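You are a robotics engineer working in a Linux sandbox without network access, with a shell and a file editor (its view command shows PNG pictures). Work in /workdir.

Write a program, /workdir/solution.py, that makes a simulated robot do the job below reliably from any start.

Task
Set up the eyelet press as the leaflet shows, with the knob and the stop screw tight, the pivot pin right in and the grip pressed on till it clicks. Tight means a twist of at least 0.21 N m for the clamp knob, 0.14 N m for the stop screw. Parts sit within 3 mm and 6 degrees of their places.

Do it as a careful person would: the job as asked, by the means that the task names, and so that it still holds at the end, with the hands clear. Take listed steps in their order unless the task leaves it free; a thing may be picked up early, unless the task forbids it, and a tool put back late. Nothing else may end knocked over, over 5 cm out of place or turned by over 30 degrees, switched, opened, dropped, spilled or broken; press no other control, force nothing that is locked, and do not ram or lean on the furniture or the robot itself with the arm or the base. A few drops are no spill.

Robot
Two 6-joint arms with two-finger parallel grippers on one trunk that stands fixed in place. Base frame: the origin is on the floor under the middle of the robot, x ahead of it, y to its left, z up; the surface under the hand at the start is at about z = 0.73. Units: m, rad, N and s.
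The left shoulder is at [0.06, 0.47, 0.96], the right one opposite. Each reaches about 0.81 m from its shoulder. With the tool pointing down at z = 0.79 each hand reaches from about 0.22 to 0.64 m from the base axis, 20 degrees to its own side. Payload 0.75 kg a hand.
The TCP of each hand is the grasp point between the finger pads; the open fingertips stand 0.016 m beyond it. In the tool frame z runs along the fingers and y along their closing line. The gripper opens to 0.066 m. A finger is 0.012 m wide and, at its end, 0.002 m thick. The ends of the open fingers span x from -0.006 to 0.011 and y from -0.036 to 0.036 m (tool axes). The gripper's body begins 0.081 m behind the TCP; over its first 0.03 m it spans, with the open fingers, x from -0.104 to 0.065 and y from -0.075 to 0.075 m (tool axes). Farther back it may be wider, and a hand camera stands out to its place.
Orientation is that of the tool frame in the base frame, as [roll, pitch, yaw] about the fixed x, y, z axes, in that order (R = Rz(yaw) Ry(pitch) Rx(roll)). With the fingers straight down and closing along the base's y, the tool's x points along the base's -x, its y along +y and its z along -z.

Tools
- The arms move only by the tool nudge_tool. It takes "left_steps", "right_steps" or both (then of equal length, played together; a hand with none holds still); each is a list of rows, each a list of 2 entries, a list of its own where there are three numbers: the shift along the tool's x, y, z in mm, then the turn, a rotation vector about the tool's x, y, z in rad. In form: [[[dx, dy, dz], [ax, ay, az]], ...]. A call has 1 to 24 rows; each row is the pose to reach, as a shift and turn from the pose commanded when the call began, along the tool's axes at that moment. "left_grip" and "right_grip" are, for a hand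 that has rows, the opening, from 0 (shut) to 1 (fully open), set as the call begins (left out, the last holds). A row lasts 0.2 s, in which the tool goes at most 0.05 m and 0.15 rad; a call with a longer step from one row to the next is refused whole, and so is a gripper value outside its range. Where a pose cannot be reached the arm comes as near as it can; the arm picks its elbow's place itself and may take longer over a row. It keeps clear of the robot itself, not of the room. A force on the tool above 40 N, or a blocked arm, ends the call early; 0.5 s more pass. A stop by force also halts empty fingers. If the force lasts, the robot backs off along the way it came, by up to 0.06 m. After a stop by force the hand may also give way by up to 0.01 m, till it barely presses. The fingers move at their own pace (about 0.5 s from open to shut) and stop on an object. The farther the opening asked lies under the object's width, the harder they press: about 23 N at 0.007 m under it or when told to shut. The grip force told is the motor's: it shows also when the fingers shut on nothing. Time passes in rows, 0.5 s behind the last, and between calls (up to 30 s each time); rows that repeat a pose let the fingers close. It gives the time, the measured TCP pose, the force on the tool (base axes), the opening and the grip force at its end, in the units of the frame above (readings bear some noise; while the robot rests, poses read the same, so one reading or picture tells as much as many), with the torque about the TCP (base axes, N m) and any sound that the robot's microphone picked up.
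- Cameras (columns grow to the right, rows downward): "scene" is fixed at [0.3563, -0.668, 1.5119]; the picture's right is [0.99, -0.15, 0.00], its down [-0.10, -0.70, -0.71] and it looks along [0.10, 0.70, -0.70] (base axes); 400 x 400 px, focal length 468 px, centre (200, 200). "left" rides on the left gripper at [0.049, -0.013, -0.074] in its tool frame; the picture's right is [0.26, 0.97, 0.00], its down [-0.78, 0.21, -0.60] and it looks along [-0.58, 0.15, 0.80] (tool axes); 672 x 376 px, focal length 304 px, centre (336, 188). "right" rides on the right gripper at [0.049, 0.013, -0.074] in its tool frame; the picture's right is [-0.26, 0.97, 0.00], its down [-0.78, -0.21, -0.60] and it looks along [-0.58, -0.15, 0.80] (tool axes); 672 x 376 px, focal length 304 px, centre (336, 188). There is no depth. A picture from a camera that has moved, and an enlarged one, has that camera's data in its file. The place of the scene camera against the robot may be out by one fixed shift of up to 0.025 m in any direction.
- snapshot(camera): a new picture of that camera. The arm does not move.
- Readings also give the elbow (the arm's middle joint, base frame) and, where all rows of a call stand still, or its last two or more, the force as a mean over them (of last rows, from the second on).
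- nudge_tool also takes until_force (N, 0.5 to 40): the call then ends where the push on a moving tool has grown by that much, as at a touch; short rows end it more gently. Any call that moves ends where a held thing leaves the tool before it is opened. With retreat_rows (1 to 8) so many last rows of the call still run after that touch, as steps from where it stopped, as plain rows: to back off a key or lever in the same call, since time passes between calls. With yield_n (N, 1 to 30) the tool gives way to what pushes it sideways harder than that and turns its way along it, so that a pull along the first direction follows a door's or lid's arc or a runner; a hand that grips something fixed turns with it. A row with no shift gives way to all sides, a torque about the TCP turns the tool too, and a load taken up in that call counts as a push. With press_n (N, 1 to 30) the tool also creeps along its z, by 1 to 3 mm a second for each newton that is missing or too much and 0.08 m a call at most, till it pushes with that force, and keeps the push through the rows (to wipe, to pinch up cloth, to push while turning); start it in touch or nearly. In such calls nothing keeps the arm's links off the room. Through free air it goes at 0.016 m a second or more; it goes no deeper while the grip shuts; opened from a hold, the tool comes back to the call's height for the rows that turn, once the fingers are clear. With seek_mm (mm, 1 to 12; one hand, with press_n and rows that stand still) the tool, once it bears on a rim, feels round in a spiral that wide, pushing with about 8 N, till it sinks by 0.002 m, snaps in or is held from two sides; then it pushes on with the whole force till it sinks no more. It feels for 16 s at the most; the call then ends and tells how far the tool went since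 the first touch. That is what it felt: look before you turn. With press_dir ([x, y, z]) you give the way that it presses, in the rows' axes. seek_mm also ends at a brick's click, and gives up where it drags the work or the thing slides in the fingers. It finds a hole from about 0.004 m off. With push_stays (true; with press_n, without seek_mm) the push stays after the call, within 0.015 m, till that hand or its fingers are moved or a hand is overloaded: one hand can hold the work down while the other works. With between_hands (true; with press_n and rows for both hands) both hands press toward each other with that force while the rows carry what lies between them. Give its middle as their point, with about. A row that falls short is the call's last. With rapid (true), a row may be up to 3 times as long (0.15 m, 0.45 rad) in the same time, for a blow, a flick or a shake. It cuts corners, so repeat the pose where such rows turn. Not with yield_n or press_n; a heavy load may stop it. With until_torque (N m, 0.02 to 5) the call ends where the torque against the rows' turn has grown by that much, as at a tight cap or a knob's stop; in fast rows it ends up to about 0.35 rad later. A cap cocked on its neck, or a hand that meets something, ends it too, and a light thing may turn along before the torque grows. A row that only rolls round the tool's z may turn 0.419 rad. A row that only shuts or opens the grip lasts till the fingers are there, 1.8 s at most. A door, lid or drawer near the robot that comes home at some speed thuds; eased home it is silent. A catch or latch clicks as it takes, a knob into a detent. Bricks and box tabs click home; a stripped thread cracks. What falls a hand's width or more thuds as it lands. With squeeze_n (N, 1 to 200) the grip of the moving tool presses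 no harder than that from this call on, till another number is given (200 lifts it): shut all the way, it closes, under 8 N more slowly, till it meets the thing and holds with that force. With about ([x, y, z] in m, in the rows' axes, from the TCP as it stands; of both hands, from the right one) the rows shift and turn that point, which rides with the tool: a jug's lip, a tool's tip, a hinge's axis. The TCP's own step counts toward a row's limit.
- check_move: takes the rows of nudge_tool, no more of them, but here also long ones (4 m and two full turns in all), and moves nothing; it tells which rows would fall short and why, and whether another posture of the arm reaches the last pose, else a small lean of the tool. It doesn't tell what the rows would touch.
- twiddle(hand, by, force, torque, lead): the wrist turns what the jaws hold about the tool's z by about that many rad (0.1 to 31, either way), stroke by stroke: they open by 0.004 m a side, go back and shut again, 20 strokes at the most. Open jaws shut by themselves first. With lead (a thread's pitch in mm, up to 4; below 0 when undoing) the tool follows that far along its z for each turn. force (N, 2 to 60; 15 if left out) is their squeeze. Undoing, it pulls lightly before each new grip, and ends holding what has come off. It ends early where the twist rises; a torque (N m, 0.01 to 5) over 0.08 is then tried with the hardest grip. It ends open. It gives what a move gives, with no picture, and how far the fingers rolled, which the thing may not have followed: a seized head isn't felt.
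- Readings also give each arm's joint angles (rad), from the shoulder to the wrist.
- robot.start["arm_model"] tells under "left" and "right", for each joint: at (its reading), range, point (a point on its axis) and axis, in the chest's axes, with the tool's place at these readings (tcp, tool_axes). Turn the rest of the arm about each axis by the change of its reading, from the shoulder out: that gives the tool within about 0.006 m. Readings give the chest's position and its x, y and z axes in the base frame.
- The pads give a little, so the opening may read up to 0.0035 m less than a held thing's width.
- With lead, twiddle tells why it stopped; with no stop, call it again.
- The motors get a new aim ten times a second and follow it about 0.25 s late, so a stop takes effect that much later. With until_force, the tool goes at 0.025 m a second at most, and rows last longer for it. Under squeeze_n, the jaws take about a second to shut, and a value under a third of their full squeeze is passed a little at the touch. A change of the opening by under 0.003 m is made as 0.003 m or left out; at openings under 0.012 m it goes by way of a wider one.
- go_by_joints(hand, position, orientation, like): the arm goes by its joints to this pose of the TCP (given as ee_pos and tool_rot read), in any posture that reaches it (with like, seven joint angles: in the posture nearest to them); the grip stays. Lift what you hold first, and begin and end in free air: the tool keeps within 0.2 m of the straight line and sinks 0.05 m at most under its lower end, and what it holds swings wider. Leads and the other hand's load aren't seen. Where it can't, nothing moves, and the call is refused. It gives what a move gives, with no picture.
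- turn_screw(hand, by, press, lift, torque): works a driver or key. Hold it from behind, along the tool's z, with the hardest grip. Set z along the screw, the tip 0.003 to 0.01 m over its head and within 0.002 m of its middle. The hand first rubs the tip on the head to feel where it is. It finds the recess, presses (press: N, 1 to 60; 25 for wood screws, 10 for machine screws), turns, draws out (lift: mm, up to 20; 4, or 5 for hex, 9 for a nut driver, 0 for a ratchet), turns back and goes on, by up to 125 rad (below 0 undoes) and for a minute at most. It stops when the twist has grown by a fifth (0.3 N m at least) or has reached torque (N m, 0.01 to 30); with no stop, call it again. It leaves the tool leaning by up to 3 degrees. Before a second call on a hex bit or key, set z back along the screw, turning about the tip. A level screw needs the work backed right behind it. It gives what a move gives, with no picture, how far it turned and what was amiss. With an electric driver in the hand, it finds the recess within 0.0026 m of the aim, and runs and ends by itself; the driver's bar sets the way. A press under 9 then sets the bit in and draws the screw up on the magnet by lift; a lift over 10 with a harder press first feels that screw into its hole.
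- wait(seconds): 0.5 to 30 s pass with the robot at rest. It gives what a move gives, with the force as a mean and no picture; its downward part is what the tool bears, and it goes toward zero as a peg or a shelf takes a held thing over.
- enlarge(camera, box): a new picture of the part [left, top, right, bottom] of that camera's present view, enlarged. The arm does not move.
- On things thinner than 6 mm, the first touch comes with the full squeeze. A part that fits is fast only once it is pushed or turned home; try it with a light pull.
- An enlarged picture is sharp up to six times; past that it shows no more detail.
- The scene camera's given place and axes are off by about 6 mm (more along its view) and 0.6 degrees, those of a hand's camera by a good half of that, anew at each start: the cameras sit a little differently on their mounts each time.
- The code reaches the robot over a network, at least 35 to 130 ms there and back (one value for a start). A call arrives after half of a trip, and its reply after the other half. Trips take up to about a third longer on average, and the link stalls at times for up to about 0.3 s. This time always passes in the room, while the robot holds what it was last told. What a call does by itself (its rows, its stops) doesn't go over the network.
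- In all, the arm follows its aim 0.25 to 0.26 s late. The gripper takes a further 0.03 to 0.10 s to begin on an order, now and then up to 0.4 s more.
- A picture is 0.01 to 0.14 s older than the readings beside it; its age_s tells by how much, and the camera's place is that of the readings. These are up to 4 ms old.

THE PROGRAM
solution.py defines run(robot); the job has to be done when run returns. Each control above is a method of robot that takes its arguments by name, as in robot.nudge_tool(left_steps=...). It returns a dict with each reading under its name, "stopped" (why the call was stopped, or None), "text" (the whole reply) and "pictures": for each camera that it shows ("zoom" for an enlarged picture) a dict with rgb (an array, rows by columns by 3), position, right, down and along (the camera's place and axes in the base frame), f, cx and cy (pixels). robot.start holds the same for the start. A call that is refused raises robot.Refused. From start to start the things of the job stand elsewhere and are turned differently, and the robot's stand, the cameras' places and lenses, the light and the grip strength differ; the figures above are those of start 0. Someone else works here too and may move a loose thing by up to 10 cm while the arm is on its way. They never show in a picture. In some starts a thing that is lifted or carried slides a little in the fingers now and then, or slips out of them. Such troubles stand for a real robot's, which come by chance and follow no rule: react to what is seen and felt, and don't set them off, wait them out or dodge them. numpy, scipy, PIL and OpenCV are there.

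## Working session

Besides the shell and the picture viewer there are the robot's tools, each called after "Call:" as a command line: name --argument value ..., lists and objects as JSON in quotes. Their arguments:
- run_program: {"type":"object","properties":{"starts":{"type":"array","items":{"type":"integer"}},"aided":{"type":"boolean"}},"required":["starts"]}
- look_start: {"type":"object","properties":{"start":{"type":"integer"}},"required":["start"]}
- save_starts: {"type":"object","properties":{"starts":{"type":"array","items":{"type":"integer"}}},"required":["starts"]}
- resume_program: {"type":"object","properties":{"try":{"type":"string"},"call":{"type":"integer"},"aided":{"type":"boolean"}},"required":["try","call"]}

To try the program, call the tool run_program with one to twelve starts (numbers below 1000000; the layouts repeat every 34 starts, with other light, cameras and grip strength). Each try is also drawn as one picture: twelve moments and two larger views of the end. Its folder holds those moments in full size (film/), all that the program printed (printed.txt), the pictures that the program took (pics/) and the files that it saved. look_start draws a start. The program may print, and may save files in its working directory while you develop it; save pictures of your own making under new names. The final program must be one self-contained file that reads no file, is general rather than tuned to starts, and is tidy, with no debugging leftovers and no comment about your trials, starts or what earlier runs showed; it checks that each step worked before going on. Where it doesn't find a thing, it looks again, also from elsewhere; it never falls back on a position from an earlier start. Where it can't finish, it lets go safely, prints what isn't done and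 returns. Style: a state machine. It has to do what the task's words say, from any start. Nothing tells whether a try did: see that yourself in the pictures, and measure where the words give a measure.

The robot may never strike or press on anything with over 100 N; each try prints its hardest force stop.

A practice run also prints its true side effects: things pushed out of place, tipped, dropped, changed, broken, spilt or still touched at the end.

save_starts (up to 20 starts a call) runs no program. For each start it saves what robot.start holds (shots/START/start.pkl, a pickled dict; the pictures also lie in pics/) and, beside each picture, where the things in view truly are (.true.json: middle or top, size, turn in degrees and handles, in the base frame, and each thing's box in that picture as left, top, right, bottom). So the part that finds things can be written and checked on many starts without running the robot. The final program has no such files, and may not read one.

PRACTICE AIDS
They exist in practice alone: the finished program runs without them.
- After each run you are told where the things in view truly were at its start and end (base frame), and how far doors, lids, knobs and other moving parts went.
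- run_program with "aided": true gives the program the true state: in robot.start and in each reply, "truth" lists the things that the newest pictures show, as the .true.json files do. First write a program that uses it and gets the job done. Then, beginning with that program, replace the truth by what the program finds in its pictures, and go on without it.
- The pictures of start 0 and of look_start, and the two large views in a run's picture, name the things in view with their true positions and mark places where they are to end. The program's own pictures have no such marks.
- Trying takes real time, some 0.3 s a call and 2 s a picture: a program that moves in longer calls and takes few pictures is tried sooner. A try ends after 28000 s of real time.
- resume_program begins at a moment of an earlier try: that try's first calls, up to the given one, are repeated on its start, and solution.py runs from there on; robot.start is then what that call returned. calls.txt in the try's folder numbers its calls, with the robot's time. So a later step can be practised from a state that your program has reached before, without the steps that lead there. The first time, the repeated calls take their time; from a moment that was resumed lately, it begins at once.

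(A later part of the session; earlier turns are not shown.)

```bash
cd /workdir && cat src/c_models.py src/e_plan.py; cat dev/t10.py dev/hooks.py mk.sh ov.sh rg.sh
```

```text
def V(x):
    return x


def press_shape():
    """Origin on the bench under the ram; x is the way the shoe slides in, y points to the column."""
    s = Shape(1.5)
    w, front, back, r, top = 45.0, -50.0, 110.0, V(10.39), 14.0
    tw, tip, tr = V(27.05), V(-81.97), V(8.43)
    plate = (arc(r - w, front + r, r, 180, 270) + arc(w - r, front + r, r, 270, 360)
             + arc(w - r, back - r, r, 0, 90) + arc(r - w, back - r, r, 90, 180))
    tongue = [(-w, tw)] + arc(tip + tr, tw - tr, tr, 90, 180) + arc(tip + tr, tr - tw, tr, 180, 270) + [(-w, -tw)]
    s.bevel = V(0.0521)
    s.prism(plate + tongue, V(0.2636), top, solid=False)
    s.slab(plate, -2, top)
    s.slab(tongue + [(0, 0)], -2, top)
    s.hole(V(3.24), top, at(V(-59.93), 0))
    bx, washer, thick = V(32.96), V(6.56), V(1.34)
    for y in (V(-37.98), V(97.91)):
        for x in (-bx, bx):
            s.lathe([(washer, top), (washer, top + thick), (0, top + thick)], at(x, y), 24)
            s.rod([(4.8, top), (4.8, top + 4.8)], at(x, y))
    inner, outer, near, far, high = V(15.42), V(21.10), V(-35.97), V(26.16), V(20.11)
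    rail = [(inner, top), (outer, top), (outer, high), (V(16.50), high), (inner, V(18.49))]
    s.prism(rail, near, far, ALONG_X)
    s.prism([(-y, z) for y, z in rail[::-1]], near, far, ALONG_X)
    half, stop, rear, high = V(15.31), V(20.81), V(26.13), V(21.87)
    s.prism([(top, rear), (top, stop), (V(19.74), stop), (high, V(20.20)), (high, rear)], -half, half, ALONG_Y)
    deck, cw, neck, foot = V(120.05), V(14.97), V(12.58), V(46.94)
    spine = [(V(95.83), top), (V(90.01), V(79.75)), (V(81.91), V(106.04)), (V(60.47), deck)]
    throat = [(neck, deck), (neck, V(84.09)), (V(37.93), V(81.83)), (V(51.92), V(65.97)), (V(53.95), V(35.10)), (foot, top)]
    s.prism(spine + throat, -cw, cw, ALONG_X, solid=False)
    for piece in (spine + throat[3:5], spine[2:] + throat[:3], spine[2:] + throat[2:4], spine[:2] + throat[4:]):
        s.slab(piece, -cw, cw, ALONG_X)
    guide, chin, ring, brim, seat = V(18.73), V(80.02), V(17.02), V(123.00), V(11.56)
    s.lathe([(ring, deck), (ring, brim), (V(12.47), brim), (seat, V(121.92)), (seat, deck), (8, deck)])
    s.bevel = V(0.1276)
    s.lathe([(0, chin), (guide, chin), (guide, deck), (ring, deck)])
    s.rod([(guide, chin), (guide, deck)])
    for a in range(0, 360, 45):
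        s.slab(arc(0, 0, ring, a, a + 45, 2) + arc(0, 0, 13, a, a + 45, 1), deck - 1, brim)
    nose = V(10.69)
    s.prism([(-nose, -12)] + arc(0, V(-38.04), nose, 180, 360, 16) + [(nose, -12)], V(100.21), deck)
    py, pz, cheek, slot, face, eye = V(44.05), V(163.91), V(15.94), V(6.47), V(14.45), V(4.44)
    outline = [(py - cheek, deck - 2), (py + cheek, deck - 2)] + arc(py, V(163.77), cheek, 0, 180, 16)
    s.prism(outline, -face, -slot, ALONG_X)
    s.prism(outline, slot, face, ALONG_X)
    s.slab(rect(-slot - 1, slot + 1, py + 9, py + cheek), deck, pz + 6)
    s.rod([(9, face), (9, face + 5)], at(0, py, pz, ALONG_X))
    s.hole(V(7.07), deck)
    s.hole(V(3.42), deck, at(0, V(-37.98)))
    s.hole(eye, face, at(0, py, pz, pose(rot(-EY * 90 * DEG))))
    return s.done()


def finger_shape():
    """One finger in the tool's axes, the inner edge of its tip at y = 0."""
    s = Shape(0.7)
    toe, end = V(0.0969), V(16.15)
    offset = V(0.1385)
    bx, bz, br = V(19.96), V(-50.93), V(7.20)

    def inner(x, z):
        return np.array([x, offset + toe * (end - z), z])

    tip_back, tip_front, knee, heel = (V(-2.39), end), (V(7.53), end), (V(18.63), V(-39.16)), (V(-26.04), -51)
    outline = [heel, tip_back, tip_front, knee] + arc(bx, bz, br, 45, -45, 6)
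    window = [(V(12.96), -47), (V(9.96), V(-43.83)), (V(1.41), V(-1.84)), (V(-15.60), -50)]
    for line in (outline, window):
        for a, b in zip(line, line[1:]):
            s.edge(inner(*a), inner(*b), -EY, np.cross(inner(*b) - inner(*a), EY))
    thick = [(end, V(2.01)), (-6, V(11.77)), (-26, V(20.57))]
    back = [(np.interp(z, [knee[1], end], [knee[0], tip_front[0]]), y, z) for z, y in thick]
    for a, b in zip(back, back[1:]):
        s.edge(a, b, (1, 0, 0.15), (0, 1, 0.4))
    thick += [(-41, 25.7), (-60, 27.5), (-81, 27.5)]
    for piece in ([tip_back, tip_front, (back[2][0], -26), knee, (15, -81), (-25, -81), heel, (-19, -26)],
                  [knee, (0, -50)] + arc(bx, bz, br, 45, -90, 6)):
        s.solid([inner(*p) for p in piece] + [(x, np.interp(-z, *zip(*[(-a, b) for a, b in thick])), z) for x, z in piece])
    return s.done()


@lru_cache(maxsize=32)
def jaws_shape(width):
    """Both fingers at an opening."""
    s, rows = Shape(), np.vstack(FINGER.rows)
    rows[:, 1] += width / 2
    for side in (1, -1):
        s.rows.append(rows * ([1, side, 1] * 4 + [1]))
        s.pieces += [(p + EY * width / 2) * [1, side, 1] for p in FINGER.pieces]
    return s.done()


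def turned_shape(*sections, step=0.5):
    """A turned part from its tip up; each section is a convex stretch of the profile."""
    s = Shape(step)
    profile = [p for section in sections for p in section]
    s.lathe([(0, profile[0][1])] + profile + [(0, profile[-1][1])])
    for section in sections:
        s.rod(section)
    return s


def die_shape():
    stem, r, neck, top = V(6.14), 11.0, V(9.32), V(20.82)
    return turned_shape([(stem - 1, 0), (stem, 1), (stem, neck)], [(r, neck), (r, V(18.61)), (V(9.01), top)],
                        [(V(4.46), top), (V(3.17), V(23.17))]).done()


def knob_shape():
    stem, boss, r, collar, chin, top = V(2.70), V(6.73), 14.0, V(17.91), V(26.00), 39.0
    s = turned_shape([(stem - 0.7, 0), (stem, 0.7), (stem, collar)], [(boss, collar), (boss, chin)])
    head = [(V(12.86), chin), (r, V(26.97)), (r, V(37.04)), (V(11.94), top)]
    s.lathe([(boss, chin)] + head + [(0, top)], n=64, flute=V(1.33) / r)
    s.rod([(radius - 0.4, z) for radius, z in head])
    return s.done()


def screw_shape():
    stem, boss, r, collar, chin, top = V(2.52), V(5.26), V(10.63), V(9.09), V(23.08), 33.0
    return turned_shape([(stem - 0.7, 0), (stem, 0.7), (stem, collar)], [(boss, collar), (boss, chin)],
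                        [(r, chin), (r, top)]).done()


def spring_shape():
    s = Shape(0.8)
    coil, wire, turns, closed, rise, half = V(9.82), V(0.92), V(3.01), V(1.98), V(9.84), V(12.05)
    t = np.linspace(-turns, turns, 217)
    z = 13 + np.interp(t, (-turns, -closed, closed, turns), (-half, -rise, rise, half))
    out = np.c_[np.cos(2 * math.pi * t), np.sin(2 * math.pi * t), 0 * t]
    for a in np.arange(12) * 30 * DEG:
        line = out * (coil + wire * math.cos(a)) + np.outer(z + wire * math.sin(a), EZ)
        for i in range(len(t) - 1):
            faces = [unit(out[i] + out[i + 1]) * math.cos(b) + EZ * math.sin(b) for b in (a - 15 * DEG, a + 15 * DEG)]
            s.edge(line[i], line[i + 1], *faces)
    s.rod([(10.75, 0), (10.75, 26)])
    s.done().sharp[:] = False
    s.opaque = False
    return s


def ram_shape():
    shaft, r, chin = V(6.94), 13.0, V(99.97)
    return turned_shape([(V(3.00), 0), (shaft, V(7.94)), (shaft, chin)], [(r, chin), (r, V(108.27)), (V(11.48), 110)],
                        step=1).done()


def pin_shape():
    shaft, boss, r, collar, chin, top = V(3.89), V(6.03), V(8.90), V(28.96), V(32.03), 47.0
    return turned_shape([(V(1.65), 0), (shaft, V(1.98)), (shaft, collar)], [(boss, collar), (boss, chin)],
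                        [(V(7.64), chin), (r, V(32.52)), (r, V(45.20)), (V(7.36), top)]).done()


def grip_shape():
    r = V(10.67)
    s = turned_shape([(V(9.33), 0), (r, V(0.86)), (r, V(60.08)), (V(7.13), 64)])
    s.hole(V(6.06), 0, pose(rot(EX * math.pi)))
    return s.done()


def lever_shape():
    """Origin in the eye; z runs to the tang, y along the eye, x up."""
    s = Shape(0.8)
    h, w, shoulder, tang, end = V(7.64), V(6.05), V(138.18), V(4.72), V(174.63)
    s.prism([(shoulder, -h), (shoulder, h)] + arc(0, 0, h, 90, 270, 12), -w, w, ALONG_Y)
    profile = [(tang, shoulder), (tang, V(172.45)), (V(2.11), end)]
    s.lathe([(tang + 1, shoulder)] + profile + [(0, end)], n=24)
    s.rod(profile)
    eye = V(4.68)
    for side in (1, -1):
        s.hole(eye, w, pose(rot(EX * side * 90 * DEG)))
    return s.done()


def shoe_shape():
    """Origin under the die's hole; x is the way it slides in."""
    s = Shape(0.8)
    w, nose, cut, top = V(14.88), V(19.93), V(2.82), V(9.53)
    tail = nose - 106
    s.prism([(tail, -w), (nose - cut, -w), (nose, cut - w), (nose, w - cut), (nose - cut, w), (tail, w)], 0, top)
    s.hole(V(6.38), top)
    s.hole(V(3.63), top, at(V(-60.02), 0))
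    return s.done()


def rack_shape():
    s = Shape(1.5)
    top = V(10.86)
    s.prism(rect(-54, 54, -95, 95), 0, top)
    for x, y, r, bore, high in ((V(-28.07), V(62.83), V(14.62), V(8.34), V(42.64)), (V(-28.03), V(0.4236), V(13.50), V(6.49), V(20.59)),
                                (V(28.20), V(0.3781), V(10.45), V(3.40), V(20.56)), (V(28.22), V(62.63), V(10.52), V(3.29), V(30.59)),
                                (V(0.0395), V(-59.90), V(7.07), 0, V(19.51))):
        s.lathe([(r + 1, top), (r, top), (r, high), (0, high)], at(x, y), 32)
        s.rod([(r, top), (r, high)], at(x, y))
        if bore:
            s.hole(bore, high, at(x, y))
    return s.done()


def rest_shape():
    s = Shape(1.5)
    top = V(11.58)
    s.prism(rect(-105, 105, -65, 65), 0, top)
    for block in ((V(-75.20), V(-65.31), V(26.22), V(53.84), 24), (V(19.73), V(29.97), V(26.17), V(54.56), 24),
                  (V(-72.08), V(-48.14), V(-33.98), V(-20.25), V(24.84)), (V(-72.22), V(-48.03), V(-56.95), V(-45.79), V(17.49)),
                  (V(21.19), V(29.27), V(-46.10), V(-14.01), V(22.08)), (V(57.91), V(66.95), V(-45.86), V(-14.22), V(23.38))):
        s.prism(rect(*block[:4]), top, block[4])
    return s.done()


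def boxes_shape(*boxes):
    s = Shape()
    for box in boxes:
        s.slab(rect(*box[:4]), *box[4:])
    return s.done()


def backdrop_shape():
    """The room that is left alone: the leaflet and the wall behind the press, and the workplaces to its sides."""
    s = Shape()
    s.slab([(0, 130), (275, 255), (275, 600), (0, 600)], -1200, 1200, ALONG_Y)
    s.slab(rect(380, 600, -1200, 1200), 0, 1000)
    s.slab(rect(-320, 300, 500, 1200), 0, 70)
    s.slab(rect(-320, 300, -1200, -440), 0, 70)
    return s.done()


FINGER = finger_shape()
SHAPES = {"press": press_shape(), "rack": rack_shape(), "rest": rest_shape(), "shoe": shoe_shape(), "die": die_shape(),
          "knob": knob_shape(), "screw": screw_shape(), "spring": spring_shape(), "ram": ram_shape(),
          "lever": lever_shape(), "pin": pin_shape(), "grip": grip_shape(), "backdrop": backdrop_shape(),
          "unknown": boxes_shape((-300, 500, -700, 700, 0, 190), (220, 500, -700, 700, 0, 280)),
          "clutter": boxes_shape((-300, 500, -700, 700, 0, 125)),
          "palm": boxes_shape((-35, 35, -75, 75, -110, -81), (-35, 35, -35, 35, -220, -100), (-110, -35, -30, 30, -150, -90),
                              (35, 68, -28, 28, -97, -68))}


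# ---------------------------------------------------------------- planning

BENCH_Z = 0.73
STAND_X, STAND_Z = 0.18, 0.835
EASY_LOW = np.array([-2.9, -1.6, 0.45, -2.93, 0.2, -2.9])
EASY_HIGH = np.array([2.9, 1.19, 2.95, 2.93, 2.08, 2.9])
CAMERA = {"left": pose(rot(np.array([-31.15, -23.99, 72.43]) * DEG), (0.0478, -0.0132, -0.0745)),
          "right": pose(rot(np.array([-25.67, -33.39, 100.78]) * DEG), (0.0483, 0.0124, -0.0753))}


@lru_cache(maxsize=64)
def hand_balls(hand, width_mm):
    """Rows (x, y, z, radius) in the tool's axes that cover the gripper."""
    balls = []
    for z in (16.5, 13, 9, 4, -2, -9, -17, -27, -38, -50, -62, -75):
        back, front = np.interp(z, (-75, -51, 16.5), (-24, -27, -3.3)), np.interp(z, (-75, -50, -38, 16.5), (22, 27, 18, 7))
        inner, outer = 0.09 * (16.5 - z), np.interp(z, (-60, -41, -26, 16.5), (27.5, 25.5, 20, 1.6))
        for x in np.linspace(back, front, 3 if z > -5 else 5):
            balls += [(x, side * (width_mm / 2 + y), z, max(0, -z / 40)) for y in (inner, outer) for side in (1, -1)]
    balls += [(x * (19 if abs(y) < 50 else 9), y, -94, 15) for x in (-1, 1) for y in range(-63, 64, 18)]
    balls += [(-10, 0, z, 33) for z in (-122, -145, -170)] + [(0, 0, -198, 36), (-48, 0, -127, 17)]
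    balls += [(x, y, z, 13) for x, z in ((-98, -108), (-103, -119), (-86, -115), (-73, -126)) for y in (-12, 0, 12)]
    balls += [(53, 14 * SIDE[hand], -83, 14), (36, 12 * SIDE[hand], -90, 9), (-31, 0, -96, 12)]
    return np.array(balls) * MM


def body_balls(hand, q, width, held=None):
    """Centres and radii of the balls that cover an arm, and what it holds, at the joint angles q."""
    points, _, T = joint_frames(hand, q)
    balls = hand_balls(hand, round(width / MM))
    if held is not None:
        balls = np.vstack([balls, np.c_[held, np.zeros(len(held))]])
    limbs = np.vstack([np.linspace(points[2], points[4], 9)[1:], np.linspace(points[1], points[2], 6)[2:]])
    return np.vstack([apply(T, balls[:, :3]), limbs]), np.r_[balls[:, 3], np.full(len(limbs), 0.04)]


def off_stand(P):
    """Distance of an arm's balls from the robot's stand and, but for the upper arm's, from the feet of the arms."""
    feet = np.maximum(np.hypot(P[:, 0] - 0.06, np.abs(P[:, 1]) - 0.47) - 0.075, P[:, 2] - 0.97)
    feet[-4:] = 1
    return np.minimum(np.maximum(P[:, 0] - STAND_X, P[:, 2] - STAND_Z), feet)


def strain(q):
    """A cost that grows as a posture nears the ends of the arm's range."""
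    if not comfortable(q):
        return math.inf
    excess = np.maximum([q[1] - 1, 0.95 - q[2], q[2] - 2.6, 0.6 - q[4], q[4] - 1.8, abs(q[3]) - 2.2, abs(q[5]) - 2.5], 0)
    return 8 * excess @ excess + 0.3 * q[3] ** 2 + 0.05 * q[5] ** 2


def comfortable(q, slack=0.0):
    """Whether a posture keeps off the joint limits, the stretched elbow and the straight wrist."""
    return q is not None and (q > EASY_LOW + slack).all() and (q < EASY_HIGH - slack).all()


class Space:
    """The free space of one arm: obstacles are (shape, pose) pairs, rival is the other arm's balls."""

    def __init__(self, hand, obstacles, width, held=None, rival=None):
        self.hand, self.width, self.held, self.rival = hand, width, held, rival
        self.obstacles = [(shape, inv(T), apply(T, shape.middle)) for shape, T in obstacles]

    def room(self, q, width=None):
        """The smallest gap between the arm and anything else."""
        P, r = body_balls(self.hand, q, self.width if width is None else width, self.held)
        least = min((P[:, 2] - r).min() - BENCH_Z, (off_stand(P) - r).min(), 0.06)
        for shape, back, middle in self.obstacles:
            near = np.linalg.norm(P - middle, axis=1) - r < shape.radius + max(least, 0)
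            if near.any():
                least = min(least, (shape.distance(apply(back, P[near])) - r[near]).min())
        if self.rival is not None:
            least = min(least, (cdist(P, self.rival[0]) - r[:, None] - self.rival[1]).min() - 0.008)
        return least

    def crowding(self, q, width):
        """A cost that grows as the arm nears other things; infinite where it would touch one."""
        P, r = body_balls(self.hand, q, width)
        gaps = [P[:, 2] - r - BENCH_Z, off_stand(P) - r - 0.005]
        if min(g.min() for g in gaps) < 0.001:
            return math.inf
        for shape, back, middle in self.obstacles:
            near = np.linalg.norm(P - middle, axis=1) - r < shape.radius + 0.012
            if near.any():
                gaps.append(np.ones(len(P)))
                gaps[-1][near] = shape.distance(apply(back, P[near])) - r[near]
        if self.rival is not None:
            gaps.append((cdist(P, self.rival[0]) - self.rival[1]).min(1) - r - 0.008)
        gaps = np.array(gaps)
        gaps = np.r_[gaps[:, r < 0.005].min(1), gaps[:, r >= 0.005].min(1) / 2]
        return np.exp(-gaps / 0.0025).sum() * 4 if gaps.min() > 0.001 else math.inf

    def passable(self, a, b, margin):
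        n = int(np.abs((b - a) * [0.6, 0.6, 0.5, 0.2, 0.25, 0.12]).sum() / 0.015) + 2
        order = sorted(range(1, n), key=lambda i: -(i & -i))
        return all(self.room(a + (b - a) * i / n) > margin for i in order)

    def raised(self, q, height):
        """A posture above q, drawn toward the shoulder as far as the arm's length demands."""
        T = forward(self.hand, q)
        inward = unit((SHOULDER[self.hand] - T[:3, 3]) * [1, 1, 0])
        for draw in (0, 0.04, 0.08, 0.15):
            above = inverse(self.hand, shifted(T, EZ * height + inward * draw))
            if comfortable(above) and np.abs(above - q).max() < 1.5:
                return above
        return q - [0, 2 * height, 0, 0, 0, 0]

    def route(self, a, b, margin=0.02):
        """Postures that lead from a to b through free space, or None."""
        margin = min(margin, 0.8 * self.room(a) - 0.0005, 0.8 * self.room(b) - 0.0005,
                     self.room(a) - 0.0005, self.room(b) - 0.0005)
        if self.passable(a, b, margin):
            return [b]
        for height in (0.04, 0.09, 0.16, 0.24):
            path = [a, self.raised(a, height), self.raised(b, height), b]
            if all(self.passable(p, q, margin) for p, q in zip(path, path[1:])):
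                return path[1:]
        return self.explore(a, b, margin)

    def explore(self, a, b, margin):
        """Grows a random tree from each end until the two meet."""
        rng = np.random.default_rng(1)
        low = np.maximum(np.minimum(a, b) - [0.6, 0.9, 0.6, 0.8, 0.5, 0.8], EASY_LOW)
        high = np.minimum(np.maximum(a, b) + [0.3, 0.1, 0.6, 0.8, 0.5, 0.8], EASY_HIGH)
        trees = [[[a]], [[b]]]
        for k in range(1500):
            own, other = trees[k % 2], trees[1 - k % 2]
            aim = rng.uniform(low, high)
            branch = min(own, key=lambda p: norm(p[-1] - aim))
            tip = branch[-1] + (aim - branch[-1]) * min(1, rng.uniform(0.1, 0.6) / norm(aim - branch[-1]))
            if self.room(tip) > margin and self.passable(branch[-1], tip, margin):
                own.append(branch + [tip])
                mate = min(other, key=lambda p: norm(p[-1] - tip))
                if self.passable(tip, mate[-1], margin):
                    path = own[-1] + mate[::-1]
                    return (path[::-1] if k % 2 else path)[1:]
        return None
def verdict(c):
    B=inv(c.calibration.press);out=[]
    for n in SEATS:
        t=DEV.truth.get(TN[n])
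        if t: out.append('%s %s'%(n,np.round((apply(B,t['centre'])-middle(n,SEATS[n].T))/MM).astype(int)))
    note('VERDICT',*out)
class DevJob(Job):
    def fetching(self):
        if not hasattr(self,'dumped'): self.dumped=1;dump(self,'sur',DEV.truth)
        return Job.fetching(self)
    def checking(self):
        n=self.part
        try: return Job.checking(self)
        finally: tr(self,n)
    def stroke(self,sweep,height,**o):
        r=Job.stroke(self,sweep,height,**o)
        if height<.0008 and DEV.truth: self.look(sweep[0].hand,sweep[0].T[:3,3],.04);t=DEV.truth[TN[self.part]];note('  yaw',t['yaw'])
        return r
def run(robot):
    robot=Spy(robot);c=DevJob(robot)
    try: c.run()
    except Exception: note(traceback.format_exc());print('CRASH')
    verdict(c);note('END t',c.arms['left'].reply['time_s'],dict(c.troubles));dump(c,'end',DEV.truth)

# ---- dev hooks
import os,time,pickle,traceback
np.set_printoptions(precision=2,suppress=True,linewidth=170)
class DEV: calls=0;t0=time.time();n=0;log=open('log.txt','w',buffering=1);truth={};simt=0;rt=0
def note(*a):
    print('[%d]'%DEV.calls,*[('%.3g'%v if abs(v)<100 else '%.1f'%v) if isinstance(v,(float,np.floating)) else v for v in a],file=DEV.log)
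def show(tag,view,items=(),others=(),on=True):
    if not on: return
    im=(255*(view.rgb/255.)**(1/1.5)).astype(np.uint8)
    cols=[(255,255,0),(0,255,0),(255,0,255),(0,255,255),(255,0,0),(255,255,255)]
    for k,(shape,T) in enumerate(items):
        for u,v in np.rint(view.project(apply(T,shape.P[view.samples(shape,T,others,3000)]))[0]).astype(int): im[v,u]=cols[k%6]
    os.makedirs('dbg',exist_ok=True);DEV.n+=1;cv2.imwrite('dbg/%04d_%03d_%s.jpg'%(DEV.calls,DEV.n,tag),im[...,::-1],[1,92])
class Spy:
    def __init__(s,r): s.__dict__['r']=r
    def __getattr__(s,k):
        a=getattr(s.r,k)
        if k in('start','Refused'): return a
        def f(**kw):
            DEV.calls+=1;t=time.time();r=a(**kw);DEV.rt+=time.time()-t
            for t in r.get('truth') or []: DEV.truth[t['name']]=t
            if r.get('stopped'): note('STOPPED',k,r['stopped'])
            if k not in('snapshot','enlarge'):
                ex=[l for l in r['text'].split('\n') if not l.startswith(('time_s','left_','right_','chest','left joints','right joints','stops so far','stopped in'))]
                if ex: note('TEXT',ex)
            return r
        return f
def dump(cell,tag,extra=None):
    r=cell.robot;cell.robot=None
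    for a in cell.arms.values(): a.robot=None
    d=dict(cell={k:v for k,v in vars(cell).items() if k not in('arms','calibration','robot','stances','stance')},cal=vars(cell.calibration),arms={h:{k:v for k,v in vars(a).items() if k not in('robot','calibration','reply')} for h,a in cell.arms.items()},extra=extra if not isinstance(extra,Stance) else dict(vars(extra),hold=vars(extra.hold)),calls=DEV.calls,start=r.start)
    pickle.dump(d,open('state_%s.pkl'%tag,'wb'));note('DUMP',tag,'real',round(time.time()-DEV.t0),'robot',round(DEV.rt))
    cell.robot=r
    for a in cell.arms.values(): a.robot=r
def restore(robot,cls,path):
    d=pickle.load(open(path,'rb'));robot.r.start=d['start'];cell=cls(robot)
    vars(cell).update(d['cell']);vars(cell.calibration).update(d['cal'])
    for h in HANDS: vars(cell.arms[h]).update(d['arms'][h])
    DEV.calls=d['calls'];return cell,d['extra']
TN={'die':'eyelet die','knob':'clamp knob','screw':'stop screw','spring':'return spring','ram':'press ram','pin':'pivot pin','grip':'lever grip','lever':'press lever','shoe':'die shoe','rack':'tooling rack','rest':'lever rest'}
def start_no(): return int(os.getcwd().split('start')[1].split('_')[0])
def tr(c,n):
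    t=DEV.truth.get(TN[n])
    if t: note('TRUE',n,apply(inv(c.calibration.press),t['centre'])/MM,'yaw',t['yaw'],'tilt',t['tilt'],{k:v for k,v in t.items() if k not in('name','centre','size','yaw','tilt','box')})
def ft(c,h,tag=''):
    r=c.arms[h].reply;R=c.calibration.press[:3,:3];a=c.arms[h]
    note('FT',tag,h,'F',np.array(r[h+'_ft_force'])@R,'M',np.array(r[h+'_torque'])@R,'pinch',apply(inv(c.calibration.press)@a.tool(),PINCH)/MM,'dq',np.round((a.q-a.aim)/MM),'w',a.width/MM)
def where(c,h):
    n,G=c.held[h];X=inv(c.calibration.press)@c.arms[h].tool()@G
    note('HELD',n,'at',X[:3,3]/MM,'z',X[:3,2]/DEG,'x',X[:3,0]/DEG if n in('shoe','lever') else '')
#!/bin/bash
cd /workdir && cat src/*.py dev/hooks.py dev/$1.py > solution.py && python -m py_compile solution.py && python -m pyflakes solution.py 2>/dev/null | grep -v "imported but" | head
for d in runs/$1_start${2:-*}; do echo "== $d"; grep -E "TROUBLE|TEXT|Trace|Error|VERDICT|END|DUMP|STOPPED" $d/log.txt | grep -v "torque grew" | cut -c1-${W:-170} | sed 's/  */ /g; s/\[ /[/g' | awk '{k=$0; sub(/^\[[0-9]+\] /,"",k); if(k==p){n++} else {if(n>0)print "   (x" n+1 ")"; n=0; print}; p=k} END{if(n>0)print "   (x" n+1 ")"}'; done
# rg.sh run start from to : log lines between call numbers
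awk -v a=$3 -v b=$4 '{n=substr($1,2)+0; if(n>=a&&n<=b)print}' runs/$1_start$2/log.txt | sed "s/  */ /g; s/\[ /[/g; s/ \]/]/g; s/{'foot_top_z': //" | grep -vE "${X:-record| press | near |STATE}" | grep -E "${G:-.}" | cut -c1-${W:-150}
```

```bash
cd /workdir && cat src/a_base.py src/b_shape.py | head -270; cat dev/ed.py; ls runs | tail -20; du -sh runs; df -h /workdir | tail -1
```

```text
import collections
import copy
import itertools
import math
from functools import lru_cache

import cv2
import numpy as np
from scipy.optimize import least_squares
from scipy.spatial import ConvexHull
from scipy.spatial.distance import cdist
from scipy.spatial.transform import Rotation

DEG = math.pi / 180
MM = 0.001
EX, EY, EZ = np.eye(3)
HANDS = ("left", "right")
OTHER = {"left": "right", "right": "left"}
BOARDS = ("rack", "rest")
TURNED = ("die", "knob", "screw", "spring", "ram", "pin", "grip")


# ---------------------------------------------------------------- geometry

def unit(v):
    v = np.asarray(v, float)
    return v / (np.linalg.norm(v, axis=-1, keepdims=True) + 1e-12)


def norm(v):
    return float(np.linalg.norm(v))


def wrap(a):
    return (a + math.pi) % (2 * math.pi) - math.pi


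def rot(v):
    """Rotation matrix of a rotation vector."""
    return cv2.Rodrigues(np.asarray(v, float))[0]


def rotvec(R):
    return Rotation.from_matrix(R).as_rotvec()


def pose(R=None, p=(0, 0, 0)):
    T = np.eye(4)
    if R is not None:
        T[:3, :3] = R
    T[:3, 3] = p
    return T


def inv(T):
    return pose(T[:3, :3].T, -T[:3, :3].T @ T[:3, 3])


def apply(T, P):
    return np.asarray(P, float) @ T[:3, :3].T + T[:3, 3]


def shifted(T, d):
    return pose(T[:3, :3], T[:3, 3] + d)


def turned(T, v, about):
    """T turned by the rotation vector v about a point, both in T's parent frame."""
    R = rot(v)
    return pose(R @ T[:3, :3], R @ (T[:3, 3] - about) + about)


def gap(A, B):
    """Shift and turn, in the parent's axes, that lead from pose A to pose B."""
    return B[:3, 3] - A[:3, 3], rotvec(B[:3, :3] @ A[:3, :3].T)


def blend(A, B, s):
    d, w = gap(A, B)
    return pose(rot(w * s) @ A[:3, :3], A[:3, 3] + d * s)


def swing(a, b):
    """The shortest rotation vector that takes direction a to direction b."""
    c = np.cross(a, b)
    if norm(c) < 1e-9 and np.dot(a, b) < 0:
        return unit(np.cross(a, EX if abs(a[0]) < 0.8 else EY)) * math.pi
    return unit(c) * math.atan2(norm(c), np.dot(a, b))


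def heading(v):
    return math.atan2(v[1], v[0])


def tool_axes(yaw, tilt):
    """Fingers down, then leaned by tilt so that they point toward the heading yaw."""
    return rot(EZ * yaw) @ rot(EY * (math.pi - tilt))


# -------------------------------------------------------------- kinematics

SIDE = {"left": -1.0, "right": 1.0}
SHOULDER = {"left": np.array([0.06, 0.47, 0.96]), "right": np.array([0.06, -0.47, 0.96])}
LINKS = np.array([[0, 0, 0], [0.05955, 0, 0.3], [0, 0, 0.2], [0, 0, 0.1], [0, 0, 0.1047], [0, 0, 0.095]])


def joint_frames(hand, q):
    """Points and axes of the six joints, and the tool's pose."""
    R, p = np.eye(3), SHOULDER[hand].copy()
    points, axes = np.empty((6, 3)), np.empty((6, 3))
    for j in range(6):
        local = EY if j in (1, 2, 4) else EZ * SIDE[hand]
        points[j], axes[j] = p, R @ local
        R = R @ rot(local * q[j])
        p = p + R @ LINKS[j]
    return points, axes, pose(R, p)


def forward(hand, q):
    return joint_frames(hand, q)[2]


def inverse(hand, T, like=None):
    """Joint angles (elbow up) for a tool pose, or None when it is beyond the arm's length."""
    w = T[:3, 3] - (LINKS[4, 2] + LINKS[5, 2]) * T[:3, 2] - SHOULDER[hand]
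    upper, fore = norm(LINKS[1]), LINKS[2, 2] + LINKS[3, 2]
    kink = math.atan2(LINKS[1, 0], LINKS[1, 2])
    c = (w @ w - upper ** 2 - fore ** 2) / (2 * upper * fore)
    if abs(c) >= 1:
        return None
    bend = math.acos(c)
    a = heading(w)
    lean = math.atan2(math.hypot(w[0], w[1]), w[2]) - math.atan2(fore * math.sin(bend), upper + fore * c)
    q2, q3 = lean - kink, bend + kink
    W = (rot(EZ * a) @ rot(EY * (q2 + q3))).T @ T[:3, :3]
    q5 = math.acos(min(1, max(-1, W[2, 2])))
    q4, q6 = math.atan2(W[1, 2], W[0, 2]), math.atan2(W[2, 1], -W[2, 0])
    s = SIDE[hand]
    q = np.array([s * a, q2, q3, s * q4, q5, s * q6])
    if like is None:
        return q
    flipped = np.array([s * a, q2, q3, s * wrap(q4 + math.pi), -q5, s * wrap(q6 + math.pi)])
    return min(q, flipped, key=lambda v: norm(v - like))


# ------------------------------------------------------------------ shapes

ALONG_X = pose(np.array([[0, 0, 1.0], [1, 0, 0], [0, 1, 0]]))
ALONG_Y = pose(np.array([[0, 1.0, 0], [0, 0, 1], [1, 0, 0]]))
UPRIGHT = np.eye(4)


def at(x, y, z=0.0, frame=UPRIGHT):
    return shifted(frame, (x, y, z))


def arc(x, y, r, start, end, n=8):
    return [(x + r * math.cos(a), y + r * math.sin(a)) for a in np.linspace(start, end, n + 1) * DEG]


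def rect(x0, x1, y0, y1):
    return [(x0, y0), (x1, y0), (x1, y1), (x0, y1)]


class Shape:
    """A rigid thing: edge samples to find it by, convex pieces for sight and clearance.

    It is drawn up in millimetres and kept in metres.
    """

    def __init__(self, step=1.0):
        self.step, self.bevel, self.opaque, self.rows, self.pieces = step, 0.0, True, [], []

    def edge(self, a, b, n1, n2, frame=UPRIGHT):
        n1, n2 = unit(n1), unit(n2)
        inset = (n1 + n2) * self.bevel * (n1 @ n2 < 0.3)
        a, b = apply(frame, a - inset), apply(frame, b - inset)
        n = int(norm(b - a) / self.step + 0.3183) or 1
        s = (np.arange(n)[:, None] + 0.5) / n
        rest = np.r_[unit(b - a), frame[:3, :3] @ n1, frame[:3, :3] @ n2, norm(b - a) / n * MM]
        self.rows.append(np.c_[(a + s * (b - a)) * MM, np.tile(rest, (n, 1))])

    def solid(self, points, frame=UPRIGHT):
        self.pieces.append(apply(frame, points) * MM)

    def slab(self, outline, lo, hi, frame=UPRIGHT):
        self.solid([(x, y, z) for x, y in outline for z in (lo, hi)], frame)

    def prism(self, outline, lo, hi, frame=UPRIGHT, foot=True, solid=True):
        """An anticlockwise outline drawn out from lo to hi."""
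        P = np.c_[np.array(outline, float), np.zeros(len(outline))]
        Q = np.roll(P, -1, 0)
        N = np.cross(Q - P, EZ)
        for i in range(len(P)):
            self.edge(P[i] + EZ * hi, Q[i] + EZ * hi, N[i], EZ, frame)
            self.edge(P[i] + EZ * lo, P[i] + EZ * hi, N[i], N[i - 1], frame)
            if foot:
                self.edge(P[i] + EZ * lo, Q[i] + EZ * lo, N[i], -EZ, frame)
        if solid:
            self.slab(outline, lo, hi, frame)

    def lathe(self, profile, frame=UPRIGHT, n=40, flute=0.0):
        """A turned surface, with eight flutes if they have a depth; the profile (r, z) runs with the material on its left."""
        P = np.array(profile, float)
        slope = unit(np.diff(P, axis=0))

        def outward(a):
            return np.array([math.cos(a), math.sin(a), 0]) * (1 - flute * math.sin(4 * a) ** 2)

        def point(i, a):
            return outward(a) * P[i, 0] + EZ * P[i, 1]

        def normal(i, a):
            return np.cross(outward(a + h) - outward(a - h), outward(a) * slope[i, 0] + EZ * slope[i, 1])

        h = math.pi / n
        for a in np.arange(n) * 2 * h:
            for i in range(len(P) - 1):
                if i:
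                    self.edge(point(i, a - h), point(i, a + h), normal(i - 1, a), normal(i, a), frame)
                if slope[i, 1] > 0.05:
                    self.edge(point(i, a), point(i + 1, a), normal(i, a - h), normal(i, a + h), frame)

    def rod(self, profile, frame=UPRIGHT):
        self.solid([(x, y, z) for r, z in profile for x, y in arc(0, 0, r, 0, 337.5, 15)], frame)

    def hole(self, r, z, frame=UPRIGHT):
        self.bevel = 0.0
        self.lathe([(r + 1, z), (r, z), (r, z - 1)], frame, 32)

    def done(self):
        planes = [np.unique(ConvexHull(p).equations.round(6), axis=0) for p in self.pieces]
        self.planes = np.vstack(planes)
        self.starts = np.cumsum([0] + [len(p) for p in planes[:-1]])
        corners = np.vstack(self.pieces)
        self.middle = (corners.min(0) + corners.max(0)) / 2
        self.radius = np.linalg.norm(corners - self.middle, axis=1).max()
        rows = np.vstack(self.rows) if self.rows else np.zeros((0, 13))
        self.P, self.D, self.A, self.B, self.length = rows[:, :3], rows[:, 3:6], rows[:, 6:9], rows[:, 9:12], rows[:, 12]
        self.sharp = (self.A * self.B).sum(1) < math.cos(24 * DEG)
        return self

    def distance(self, P):
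        """A lower bound of each point's distance; below zero inside."""
        d = P @ self.planes[:, :3].T + self.planes[:, 3]
        return np.maximum.reduceat(d, self.starts, axis=1).min(1)

    def hides(self, P, eye, grow):
        """Which points the shape, grown by so much, hides from the eye."""
        a = (P @ self.planes[:, :3].T + (self.planes[:, 3] - grow)).astype(np.float32)
        b = (self.planes[:, :3] @ eye + (self.planes[:, 3] - grow)).astype(np.float32)
        rise = b - a
        t = -a / np.where(np.abs(rise) < 1e-9, np.float32(1e-9), rise)
        enter = np.maximum.reduceat(np.where(rise < 0, t, 0), self.starts, axis=1)
        leave = np.minimum.reduceat(np.where(rise >= 0, t, 1), self.starts, axis=1)
        return (np.maximum(enter, 0) < np.minimum(leave, 1)).any(1)

    def facing(self, eye):
        """The samples that would show as an edge from the eye, and which of them lie on an outline."""
        v = eye - self.P
        a, b = (v * self.A).sum(1) > 0, (v * self.B).sum(1) > 0
        index = np.flatnonzero(np.where(self.sharp, a | b, a != b))
        return index, (a != b)[index]
def sub(f,a,b,n=1):
    f='/workdir/src/'+f if '/' not in f else f
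    import glob;f=glob.glob(f+'*')[0]
    s=open(f).read(); assert s.count(a)>=1,(f,a); assert n==0 or s.count(a)==n,(f,a,s.count(a)); open(f,'w').write(s.replace(a,b))
def between(f,a,b,new):
    import glob;f=glob.glob('/workdir/src/'+f+'*')[0]
    s=open(f).read();i=s.index(a);j=s.index(b,i) if b else len(s);open(f,'w').write(s[:i]+new+s[j:])
014_start0
014_start17
014_start2
014_start9
015_start17
016_start17
017_start17
018_start17
019_start17
020_start17
021_start17
022_start17
023_start17
024_start17
025_start17
026_start17
027_start0
027_start17
027_start2
027_start9
1.7G	runs
/dev/vda        252G  3.1G   79G   4% /
```

```bash
cd /workdir && cat src/d_vision.py src/f_calib.py
```

```text
# ------------------------------------------------------------ edge fitting

def compass(n):
    return np.rint(np.arctan2(n[:, 1], n[:, 0]) * 8 / math.pi).astype(int) % 8


class View:
    """A picture with its lens, the camera's pose T and the shapes that stand in the way."""

    def __init__(self, picture, T, screens=()):
        self.rgb = np.asarray(picture["rgb"], np.uint8)
        self.f, self.centre = float(picture["f"]), np.array([picture["cx"], picture["cy"]], float) - 0.5
        self.size = np.array(self.rgb.shape[1::-1])
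        self.T, self.screens = T, list(screens)
        self.soft = cv2.GaussianBlur(20 * np.sqrt(self.rgb.astype(np.float32) + 12), (0, 0), 0.8)
        self._maps = None

    def moved(self, T, screens):
        view = copy.copy(self)
        view.T, view.screens = T, list(screens)
        return view

    def crop(self, point, radius, density):
        """The part within radius of a point, resampled to so many pixels a metre."""
        uv, depth = self.project(point)
        low = np.clip(uv - radius * self.f / depth, 0, self.size - 24).astype(int)
        high = np.clip(uv + radius * self.f / depth, low + 24, self.size).astype(int)
        scale = min(density * depth / self.f, 2.0)
        rgb = cv2.resize(self.rgb[low[1]:high[1], low[0]:high[0]], None, fx=scale, fy=scale,
                         interpolation=cv2.INTER_AREA if scale < 1 else cv2.INTER_CUBIC)
        cx, cy = (self.centre + 0.5 - low) * scale
        return View({"rgb": rgb, "f": self.f * scale, "cx": cx, "cy": cy}, self.T, self.screens)

    def cover(self, items, grow=0):
        """Mask of the pixels that shapes cover."""
        mask = np.zeros(self.size[::-1], np.uint8)
        for shape, T in items:
            for piece in shape.pieces:
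                uv = np.clip(self.project(apply(T, piece))[0], -3e4, 3e4)
                cv2.fillConvexPoly(mask, cv2.convexHull(np.rint(uv).astype(np.int32)), 1)
        return cv2.dilate(mask, np.ones((2 * grow + 1, 2 * grow + 1), np.uint8)) > 0

    def fingers(self, grow=4):
        return self.cover([(shape, self.T @ T) for shape, T in self.screens], grow)

    def project(self, P):
        c = (np.asarray(P) - self.T[:3, 3]) @ self.T[:3, :3]
        z = np.maximum(c[..., 2], 1e-3)
        return self.centre + self.f * c[..., :2] / z[..., None], z

    def rays(self, uv):
        n = (np.asarray(uv, float) - self.centre) / self.f
        return np.concatenate([n, np.ones(n.shape[:-1] + (1,))], -1) @ self.T[:3, :3].T

    def on_level(self, uv, z):
        d = self.rays(uv)
        return self.T[:3, 3] + d * ((z - self.T[2, 3]) / np.minimum(d[..., 2:], -1e-3))

    def inside(self, uv, margin=3):
        return ((uv >= margin) & (uv <= self.size - 1 - margin)).all(-1)

    def open_to(self, P, others=(), grow=0.0006):
        """Which points are in the picture and hidden neither by the fingers nor by the other shapes."""
        free = self.inside(self.project(P)[0])
        for shape, T in [(s, self.T @ C) for s, C in self.screens] + list(others):
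            back = inv(T)
            Q, eye = apply(back, P), apply(back, self.T[:3, 3])
            near = free & (np.linalg.norm(np.cross(unit(Q - eye), shape.middle - eye), axis=1) < shape.radius + grow)
            if near.any():
                free[near] = ~shape.hides(Q[near], eye, grow)
        return free

    def samples(self, shape, T, others=(), most=700):
        """Indices of edge samples of a shape that show in this view, spread evenly in the picture."""
        eye = apply(inv(T), self.T[:3, 3])
        index = shape.facing(eye)[0]
        uv = self.project(apply(T, shape.P[index]))[0]
        keep = self.inside(uv)
        index, uv = index[keep], uv[keep]
        ahead = self.project(apply(T, shape.P[index] + shape.D[index] * shape.length[index, None]))[0]
        run = np.cumsum(np.minimum(np.linalg.norm(ahead - uv, axis=1), 12))
        if len(index):
            index = index[np.diff(np.r_[0, run] // max(2.0, run[-1] / most)) > 0]
        if shape.opaque:
            index = index[~shape.hides(shape.P[index], eye, -0.0003)]
        return index[self.open_to(apply(T, shape.P[index]), others)]

    def normals(self, P, D):
        uv, z = self.project(P)
        t = unit(self.project(P + D * 1e-4)[0] - uv)
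        return uv, np.c_[-t[:, 1], t[:, 0]], z

    def peaks(self, uv, n, reach):
        """Places and strengths of the edges met within reach along each normal."""
        s = np.arange(-reach - 2, reach + 3, dtype=float)
        t = np.c_[n[:, 1], -n[:, 0]]
        line = 0
        for side in (-2.4, -1.2, 0, 1.2, 2.4):
            grid = ((uv + side * t)[:, None] + s[None, :, None] * n[:, None]).astype(np.float32)
            line = line + cv2.remap(self.soft, grid, None, cv2.INTER_LINEAR, borderMode=cv2.BORDER_REPLICATE)
        d = (line[:, 2:] - line[:, :-2]) / 10
        grey = d.mean(2)
        g = np.sqrt(grey ** 2 + 1.5 * ((d - grey[..., None]) ** 2).sum(2))
        a, b, c = g[:, :-2], g[:, 1:-1], g[:, 2:]
        top = (b >= a) & (b > c)
        place = s[2:-2] + np.clip(0.5 * (a - c) / np.minimum(a - 2 * b + c, -1e-6), -0.5, 0.5)
        floor = max(0.3, float(np.percentile(g, 25)))
        strength = np.maximum(b - 1.3 * min(floor, 0.8), 0)
        return place, np.where(top, strength / (strength + 1.2), 0)

    def maps(self):
        """For eight directions, how much each pixel looks like an edge across that direction."""
        if self._maps is None:
            gx, gy = (cv2.Sobel(self.soft, cv2.CV_32F, i, 1 - i) / 8 for i in (1, 0))

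            def product(a, b):
                return cv2.GaussianBlur(1.5 * (a * b).sum(2) - 3.5 * a.mean(2) * b.mean(2), (0, 0), 0.8)

            xx, xy, yy = product(gx, gx), product(gx, gy), product(gy, gy)
            size = np.hypot(xx - yy, 2 * xy) + 1e-6
            g = np.maximum(np.sqrt(size) - 1.3 * np.sqrt(np.median(size)), 0)
            g = g / (g + 1.2)
            self._maps = [g * np.maximum(((xx - yy) * math.cos(a) + 2 * xy * math.sin(a)) / size, 0) ** 2
                          for a in np.arange(8) * math.pi / 4]
            self._blurred = {}
        return self._maps

    def response(self, blur):
        maps = self.maps()
        if blur not in self._blurred:
            stack = np.array([cv2.GaussianBlur(m, (0, 0), blur) for m in maps])
            self._blurred[blur] = stack - 0.7 * stack.mean(0)
        return self._blurred[blur]

    def match(self, shape, T, blur):
        """A quick score of how well a shape's edges lie on the picture's, whatever may hide them."""
        uv, n, _ = self.normals(apply(T, shape.P[::3]), shape.D[::3] @ T[:3, :3].T)
        keep = self.inside(uv)
        u, v = np.rint(uv[keep]).astype(int).T
        return float(self.response(blur)[compass(n[keep]), v, u].sum())

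    def slide(self, shape, T, reach, others=(), blur=1.5, most=300):
        """The best match of the shape's edges when shifted in the picture: (score, shift in pixels, count)."""
        index = self.samples(shape, T, others, most)
        if len(index) < 12:
            return 0.0, np.zeros(2), 0
        uv, n, _ = self.normals(apply(T, shape.P[index]), shape.D[index] @ T[:3, :3].T)
        stack, (w, h) = self.response(blur), self.size
        total = np.zeros((2 * reach + 1, 2 * reach + 1), np.float32)
        for k, (u, v) in zip(compass(n), np.rint(uv).astype(int) - reach):
            u0, v0, u1, v1 = max(u, 0), max(v, 0), min(u + 2 * reach + 1, w), min(v + 2 * reach + 1, h)
            total[v0 - v:v1 - v, u0 - u:u1 - u] += stack[k, v0:v1, u0:u1]
        v, u = np.unravel_index(total.argmax(), total.shape)
        return float(total[v, u]) / len(index), np.array([u, v], float) - reach, len(index)


def spread(shift, turn, R=None):
    """Information matrix of a pose that is known to within shift (m) and turn (rad) along the axes R."""
    sigma = np.r_[np.ones(3) * shift, np.ones(3) * turn]
    M = np.kron(np.eye(2), np.eye(3) if R is None else R)
    return M @ np.diag(1 / sigma ** 2) @ M.T


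def levered(T, point):
    """The matrix that turns a small motion of T into that of a point which rides with it."""
    M = np.eye(6)
    M[:3, 3:] = np.cross(np.eye(3), point - T[:3, 3]).T
    return M


def pinned(info, T, point):
    """Knowledge of a pose about a point, restated about T's origin."""
    return levered(T, point).T @ info @ levered(T, point)


def nudged(T, x):
    return pose(rot(x[3:]) @ T[:3, :3], T[:3, 3] + x[:3])


class Fit:
    """A fitted pose T, its information matrix, the share of edges found (support) and their number."""

    def __init__(self, T, info=None, support=0.0, count=0, matches=()):
        self.T, self.support, self.count, self.matches = T, support, count, matches
        self.info = np.zeros((6, 6)) if info is None else info

    def doubt(self, point, turn):
        """Covariance of a point of the thing, if its turn was known beforehand to within so much."""
        M = levered(self.T, point)[:3]
        return M @ np.linalg.inv(self.info + spread(0.1, turn)) @ M.T


def fit_edges(shape, T, views, prior, others=(), widths=(6, 4, 2.5, 1.5, 1.0), anchor=None, most=700):
    """Moves a shape from T until its edges lie on those of the views; the prior ties it to the anchor."""
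    anchor = T if anchor is None else anchor
    result = Fit(T)
    for width in widths:
        found = []
        for view in views:
            index = view.samples(shape, T, others, most)
            if len(index) >= 6:
                uv, n, _ = view.normals(apply(T, shape.P[index]), shape.D[index] @ T[:3, :3].T)
                found.append((view, index, uv, n) + view.peaks(uv, n, int(2.5 * width + 1.5)))
        count = sum(len(f[1]) for f in found)
        if count < 12:
            return Fit(T)
        for _ in range(4):
            H, b, agree, matches = np.zeros((6, 6)), np.zeros(6), 0.0, []
            for view, index, uv0, n, place, strength in found:
                P = apply(T, shape.P[index])
                uv, z = view.project(P)
                off = place - ((uv - uv0) * n).sum(1)[:, None]
                weight = strength * np.exp(-0.5 * (off / width) ** 2)
                rows, best = np.arange(len(P)), weight.argmax(1)
                off, weight = off[rows, best], weight[rows, best]
                g = (np.c_[n * view.f, -((uv - view.centre) * n).sum(1)] / z[:, None]) @ view.T[:3, :3].T
                J = np.c_[g, np.cross(P - T[:3, 3], g)]
                H += J.T @ (J * weight[:, None])
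                b += J.T @ (off * weight)
                agree += weight.sum()
                matches.append((view, index, off, weight, J))
            trust = 1 / (width ** 2 * max(1.0, count / 80))
            step = np.linalg.solve(H * trust + prior, b * trust + prior @ np.concatenate(gap(T, anchor)))
            T = nudged(T, step)
        result = Fit(T, H * trust, agree / count, count, matches)
    return result


# ------------------------------------------------------------- calibration

def twists(points, axes, about):
    """How a point moves and turns with each joint, one column a joint."""
    return np.vstack([np.cross(axes, about - points).T, axes.T])


class Calibration:
    """Joint offsets, camera mounts and the press's pose, learnt from the hand cameras' sights of the press."""

    def __init__(self):
        self.offset = {h: np.zeros(6) for h in HANDS}
        self.mount = dict(CAMERA)
        self.mount_seen = {h: (CAMERA[h], spread(0.003, 0.006)) for h in HANDS}
        self.recent = {h: [] for h in HANDS}
        self.press = None
        self.sights = []

    def true_angles(self, hand, q):
        """Motor angles corrected by the offsets and by what the last sights near them left unexplained."""
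        total, extra = 0.15, np.zeros(6)
        for age, (near, rest) in enumerate(self.recent[hand][::-1]):
            weight = 0.5 ** age * math.exp(-0.5 * (norm(q - near) / 0.3) ** 2)
            total, extra = total + weight, extra + weight * rest
        return q + self.offset[hand] + extra / total

    def motor_angles(self, hand, q):
        guess = q - self.offset[hand]
        return guess + q - self.true_angles(hand, guess)

    def tool(self, hand, q):
        return forward(hand, self.true_angles(hand, q))

    def _mismatch(self, hand, q, seen, cover):
        points, axes, tool = joint_frames(hand, q + self.offset[hand])
        camera = tool @ self.mount[hand]
        T = camera @ seen
        by_joints = twists(points, axes, T[:3, 3])
        R = tool[:3, :3]
        by_mount = np.hstack([np.vstack([R, np.zeros((3, 3))]), twists(tool[:3, 3], R.T, T[:3, 3])])
        M = np.kron(np.eye(2), camera[:3, :3])
        weight = np.linalg.inv(M @ cover @ M.T + by_joints @ by_joints.T * JOINT_NOISE ** 2)
        return np.concatenate(gap(T, self.press)), by_joints, by_mount, weight

    def add(self, hand, q, camera, fit, solve=True):
        """Takes in a fit of the press that was made with the camera thought to be at that pose."""
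        M = np.kron(np.eye(2), camera[:3, :3])
        cover = M.T @ np.linalg.inv(fit.info + spread(0.1, 0.5)) @ M
        sight = (hand, q, inv(camera) @ fit.T, cover)
        self.sights = self.sights[:30] + self.sights[30:][-30:] + [sight]
        if self.press is None:
            self.press = pose(rot(EZ * heading(fit.T[:3, 0])), np.r_[fit.T[:2, 3], BENCH_Z])
        if solve:
            self.solve()
        error, by_joints, _, weight = self._mismatch(*sight)
        self.recent[hand] = self.recent[hand][-3:] + [(q, JOINT_NOISE ** 2 * by_joints.T @ weight @ error)]
        return math.sqrt(error @ weight @ error / 6)

    def solve(self):
        for _ in range(3 if len(self.sights) < 20 else 1):
            H, b = np.zeros((28, 28)), np.zeros(28)
            for k, hand in enumerate(HANDS):
                o, m = slice(12 * k, 12 * k + 6), slice(12 * k + 6, 12 * k + 12)
                H[o, o] = np.diag(OFFSET_SPREAD ** -2.0)
                b[o] = -H[o, o] @ self.offset[hand]
                seen, H[m, m] = self.mount_seen[hand]
                b[m] = H[m, m] @ np.concatenate(gap(UPRIGHT, seen @ inv(self.mount[hand])))
            H[24:, 24:] = np.diag([1.0, 1.0, 0.0005 ** -2, 1.0])
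            b[26] = H[26, 26] * (BENCH_Z - self.press[2, 3])
            for sight in self.sights:
                error, by_joints, by_mount, weight = self._mismatch(*sight)
                if sum(s[0] == sight[0] for s in self.sights) > 5:
                    weight = weight / (1 + error @ weight @ error / 60)
                J, k = np.zeros((6, 28)), 12 * HANDS.index(sight[0])
                J[:, k:k + 12], J[:, 24:] = np.hstack([by_joints, by_mount]), -np.eye(6)[:, [0, 1, 2, 5]]
                H += J.T @ weight @ J
                b += J.T @ weight @ error
            step = np.linalg.solve(H, b)
            for k, hand in enumerate(HANDS):
                self.offset[hand] = self.offset[hand] + step[12 * k:12 * k + 6]
                self.mount[hand] = nudged(UPRIGHT, step[12 * k + 6:12 * k + 12]) @ self.mount[hand]
            self.press = nudged(self.press, np.r_[step[24:27], 0, 0, step[27]])


JOINT_NOISE = 0.0012
OFFSET_SPREAD = np.array([0.012, 0.01, 0.01, 0.035, 0.025, 0.05])
```

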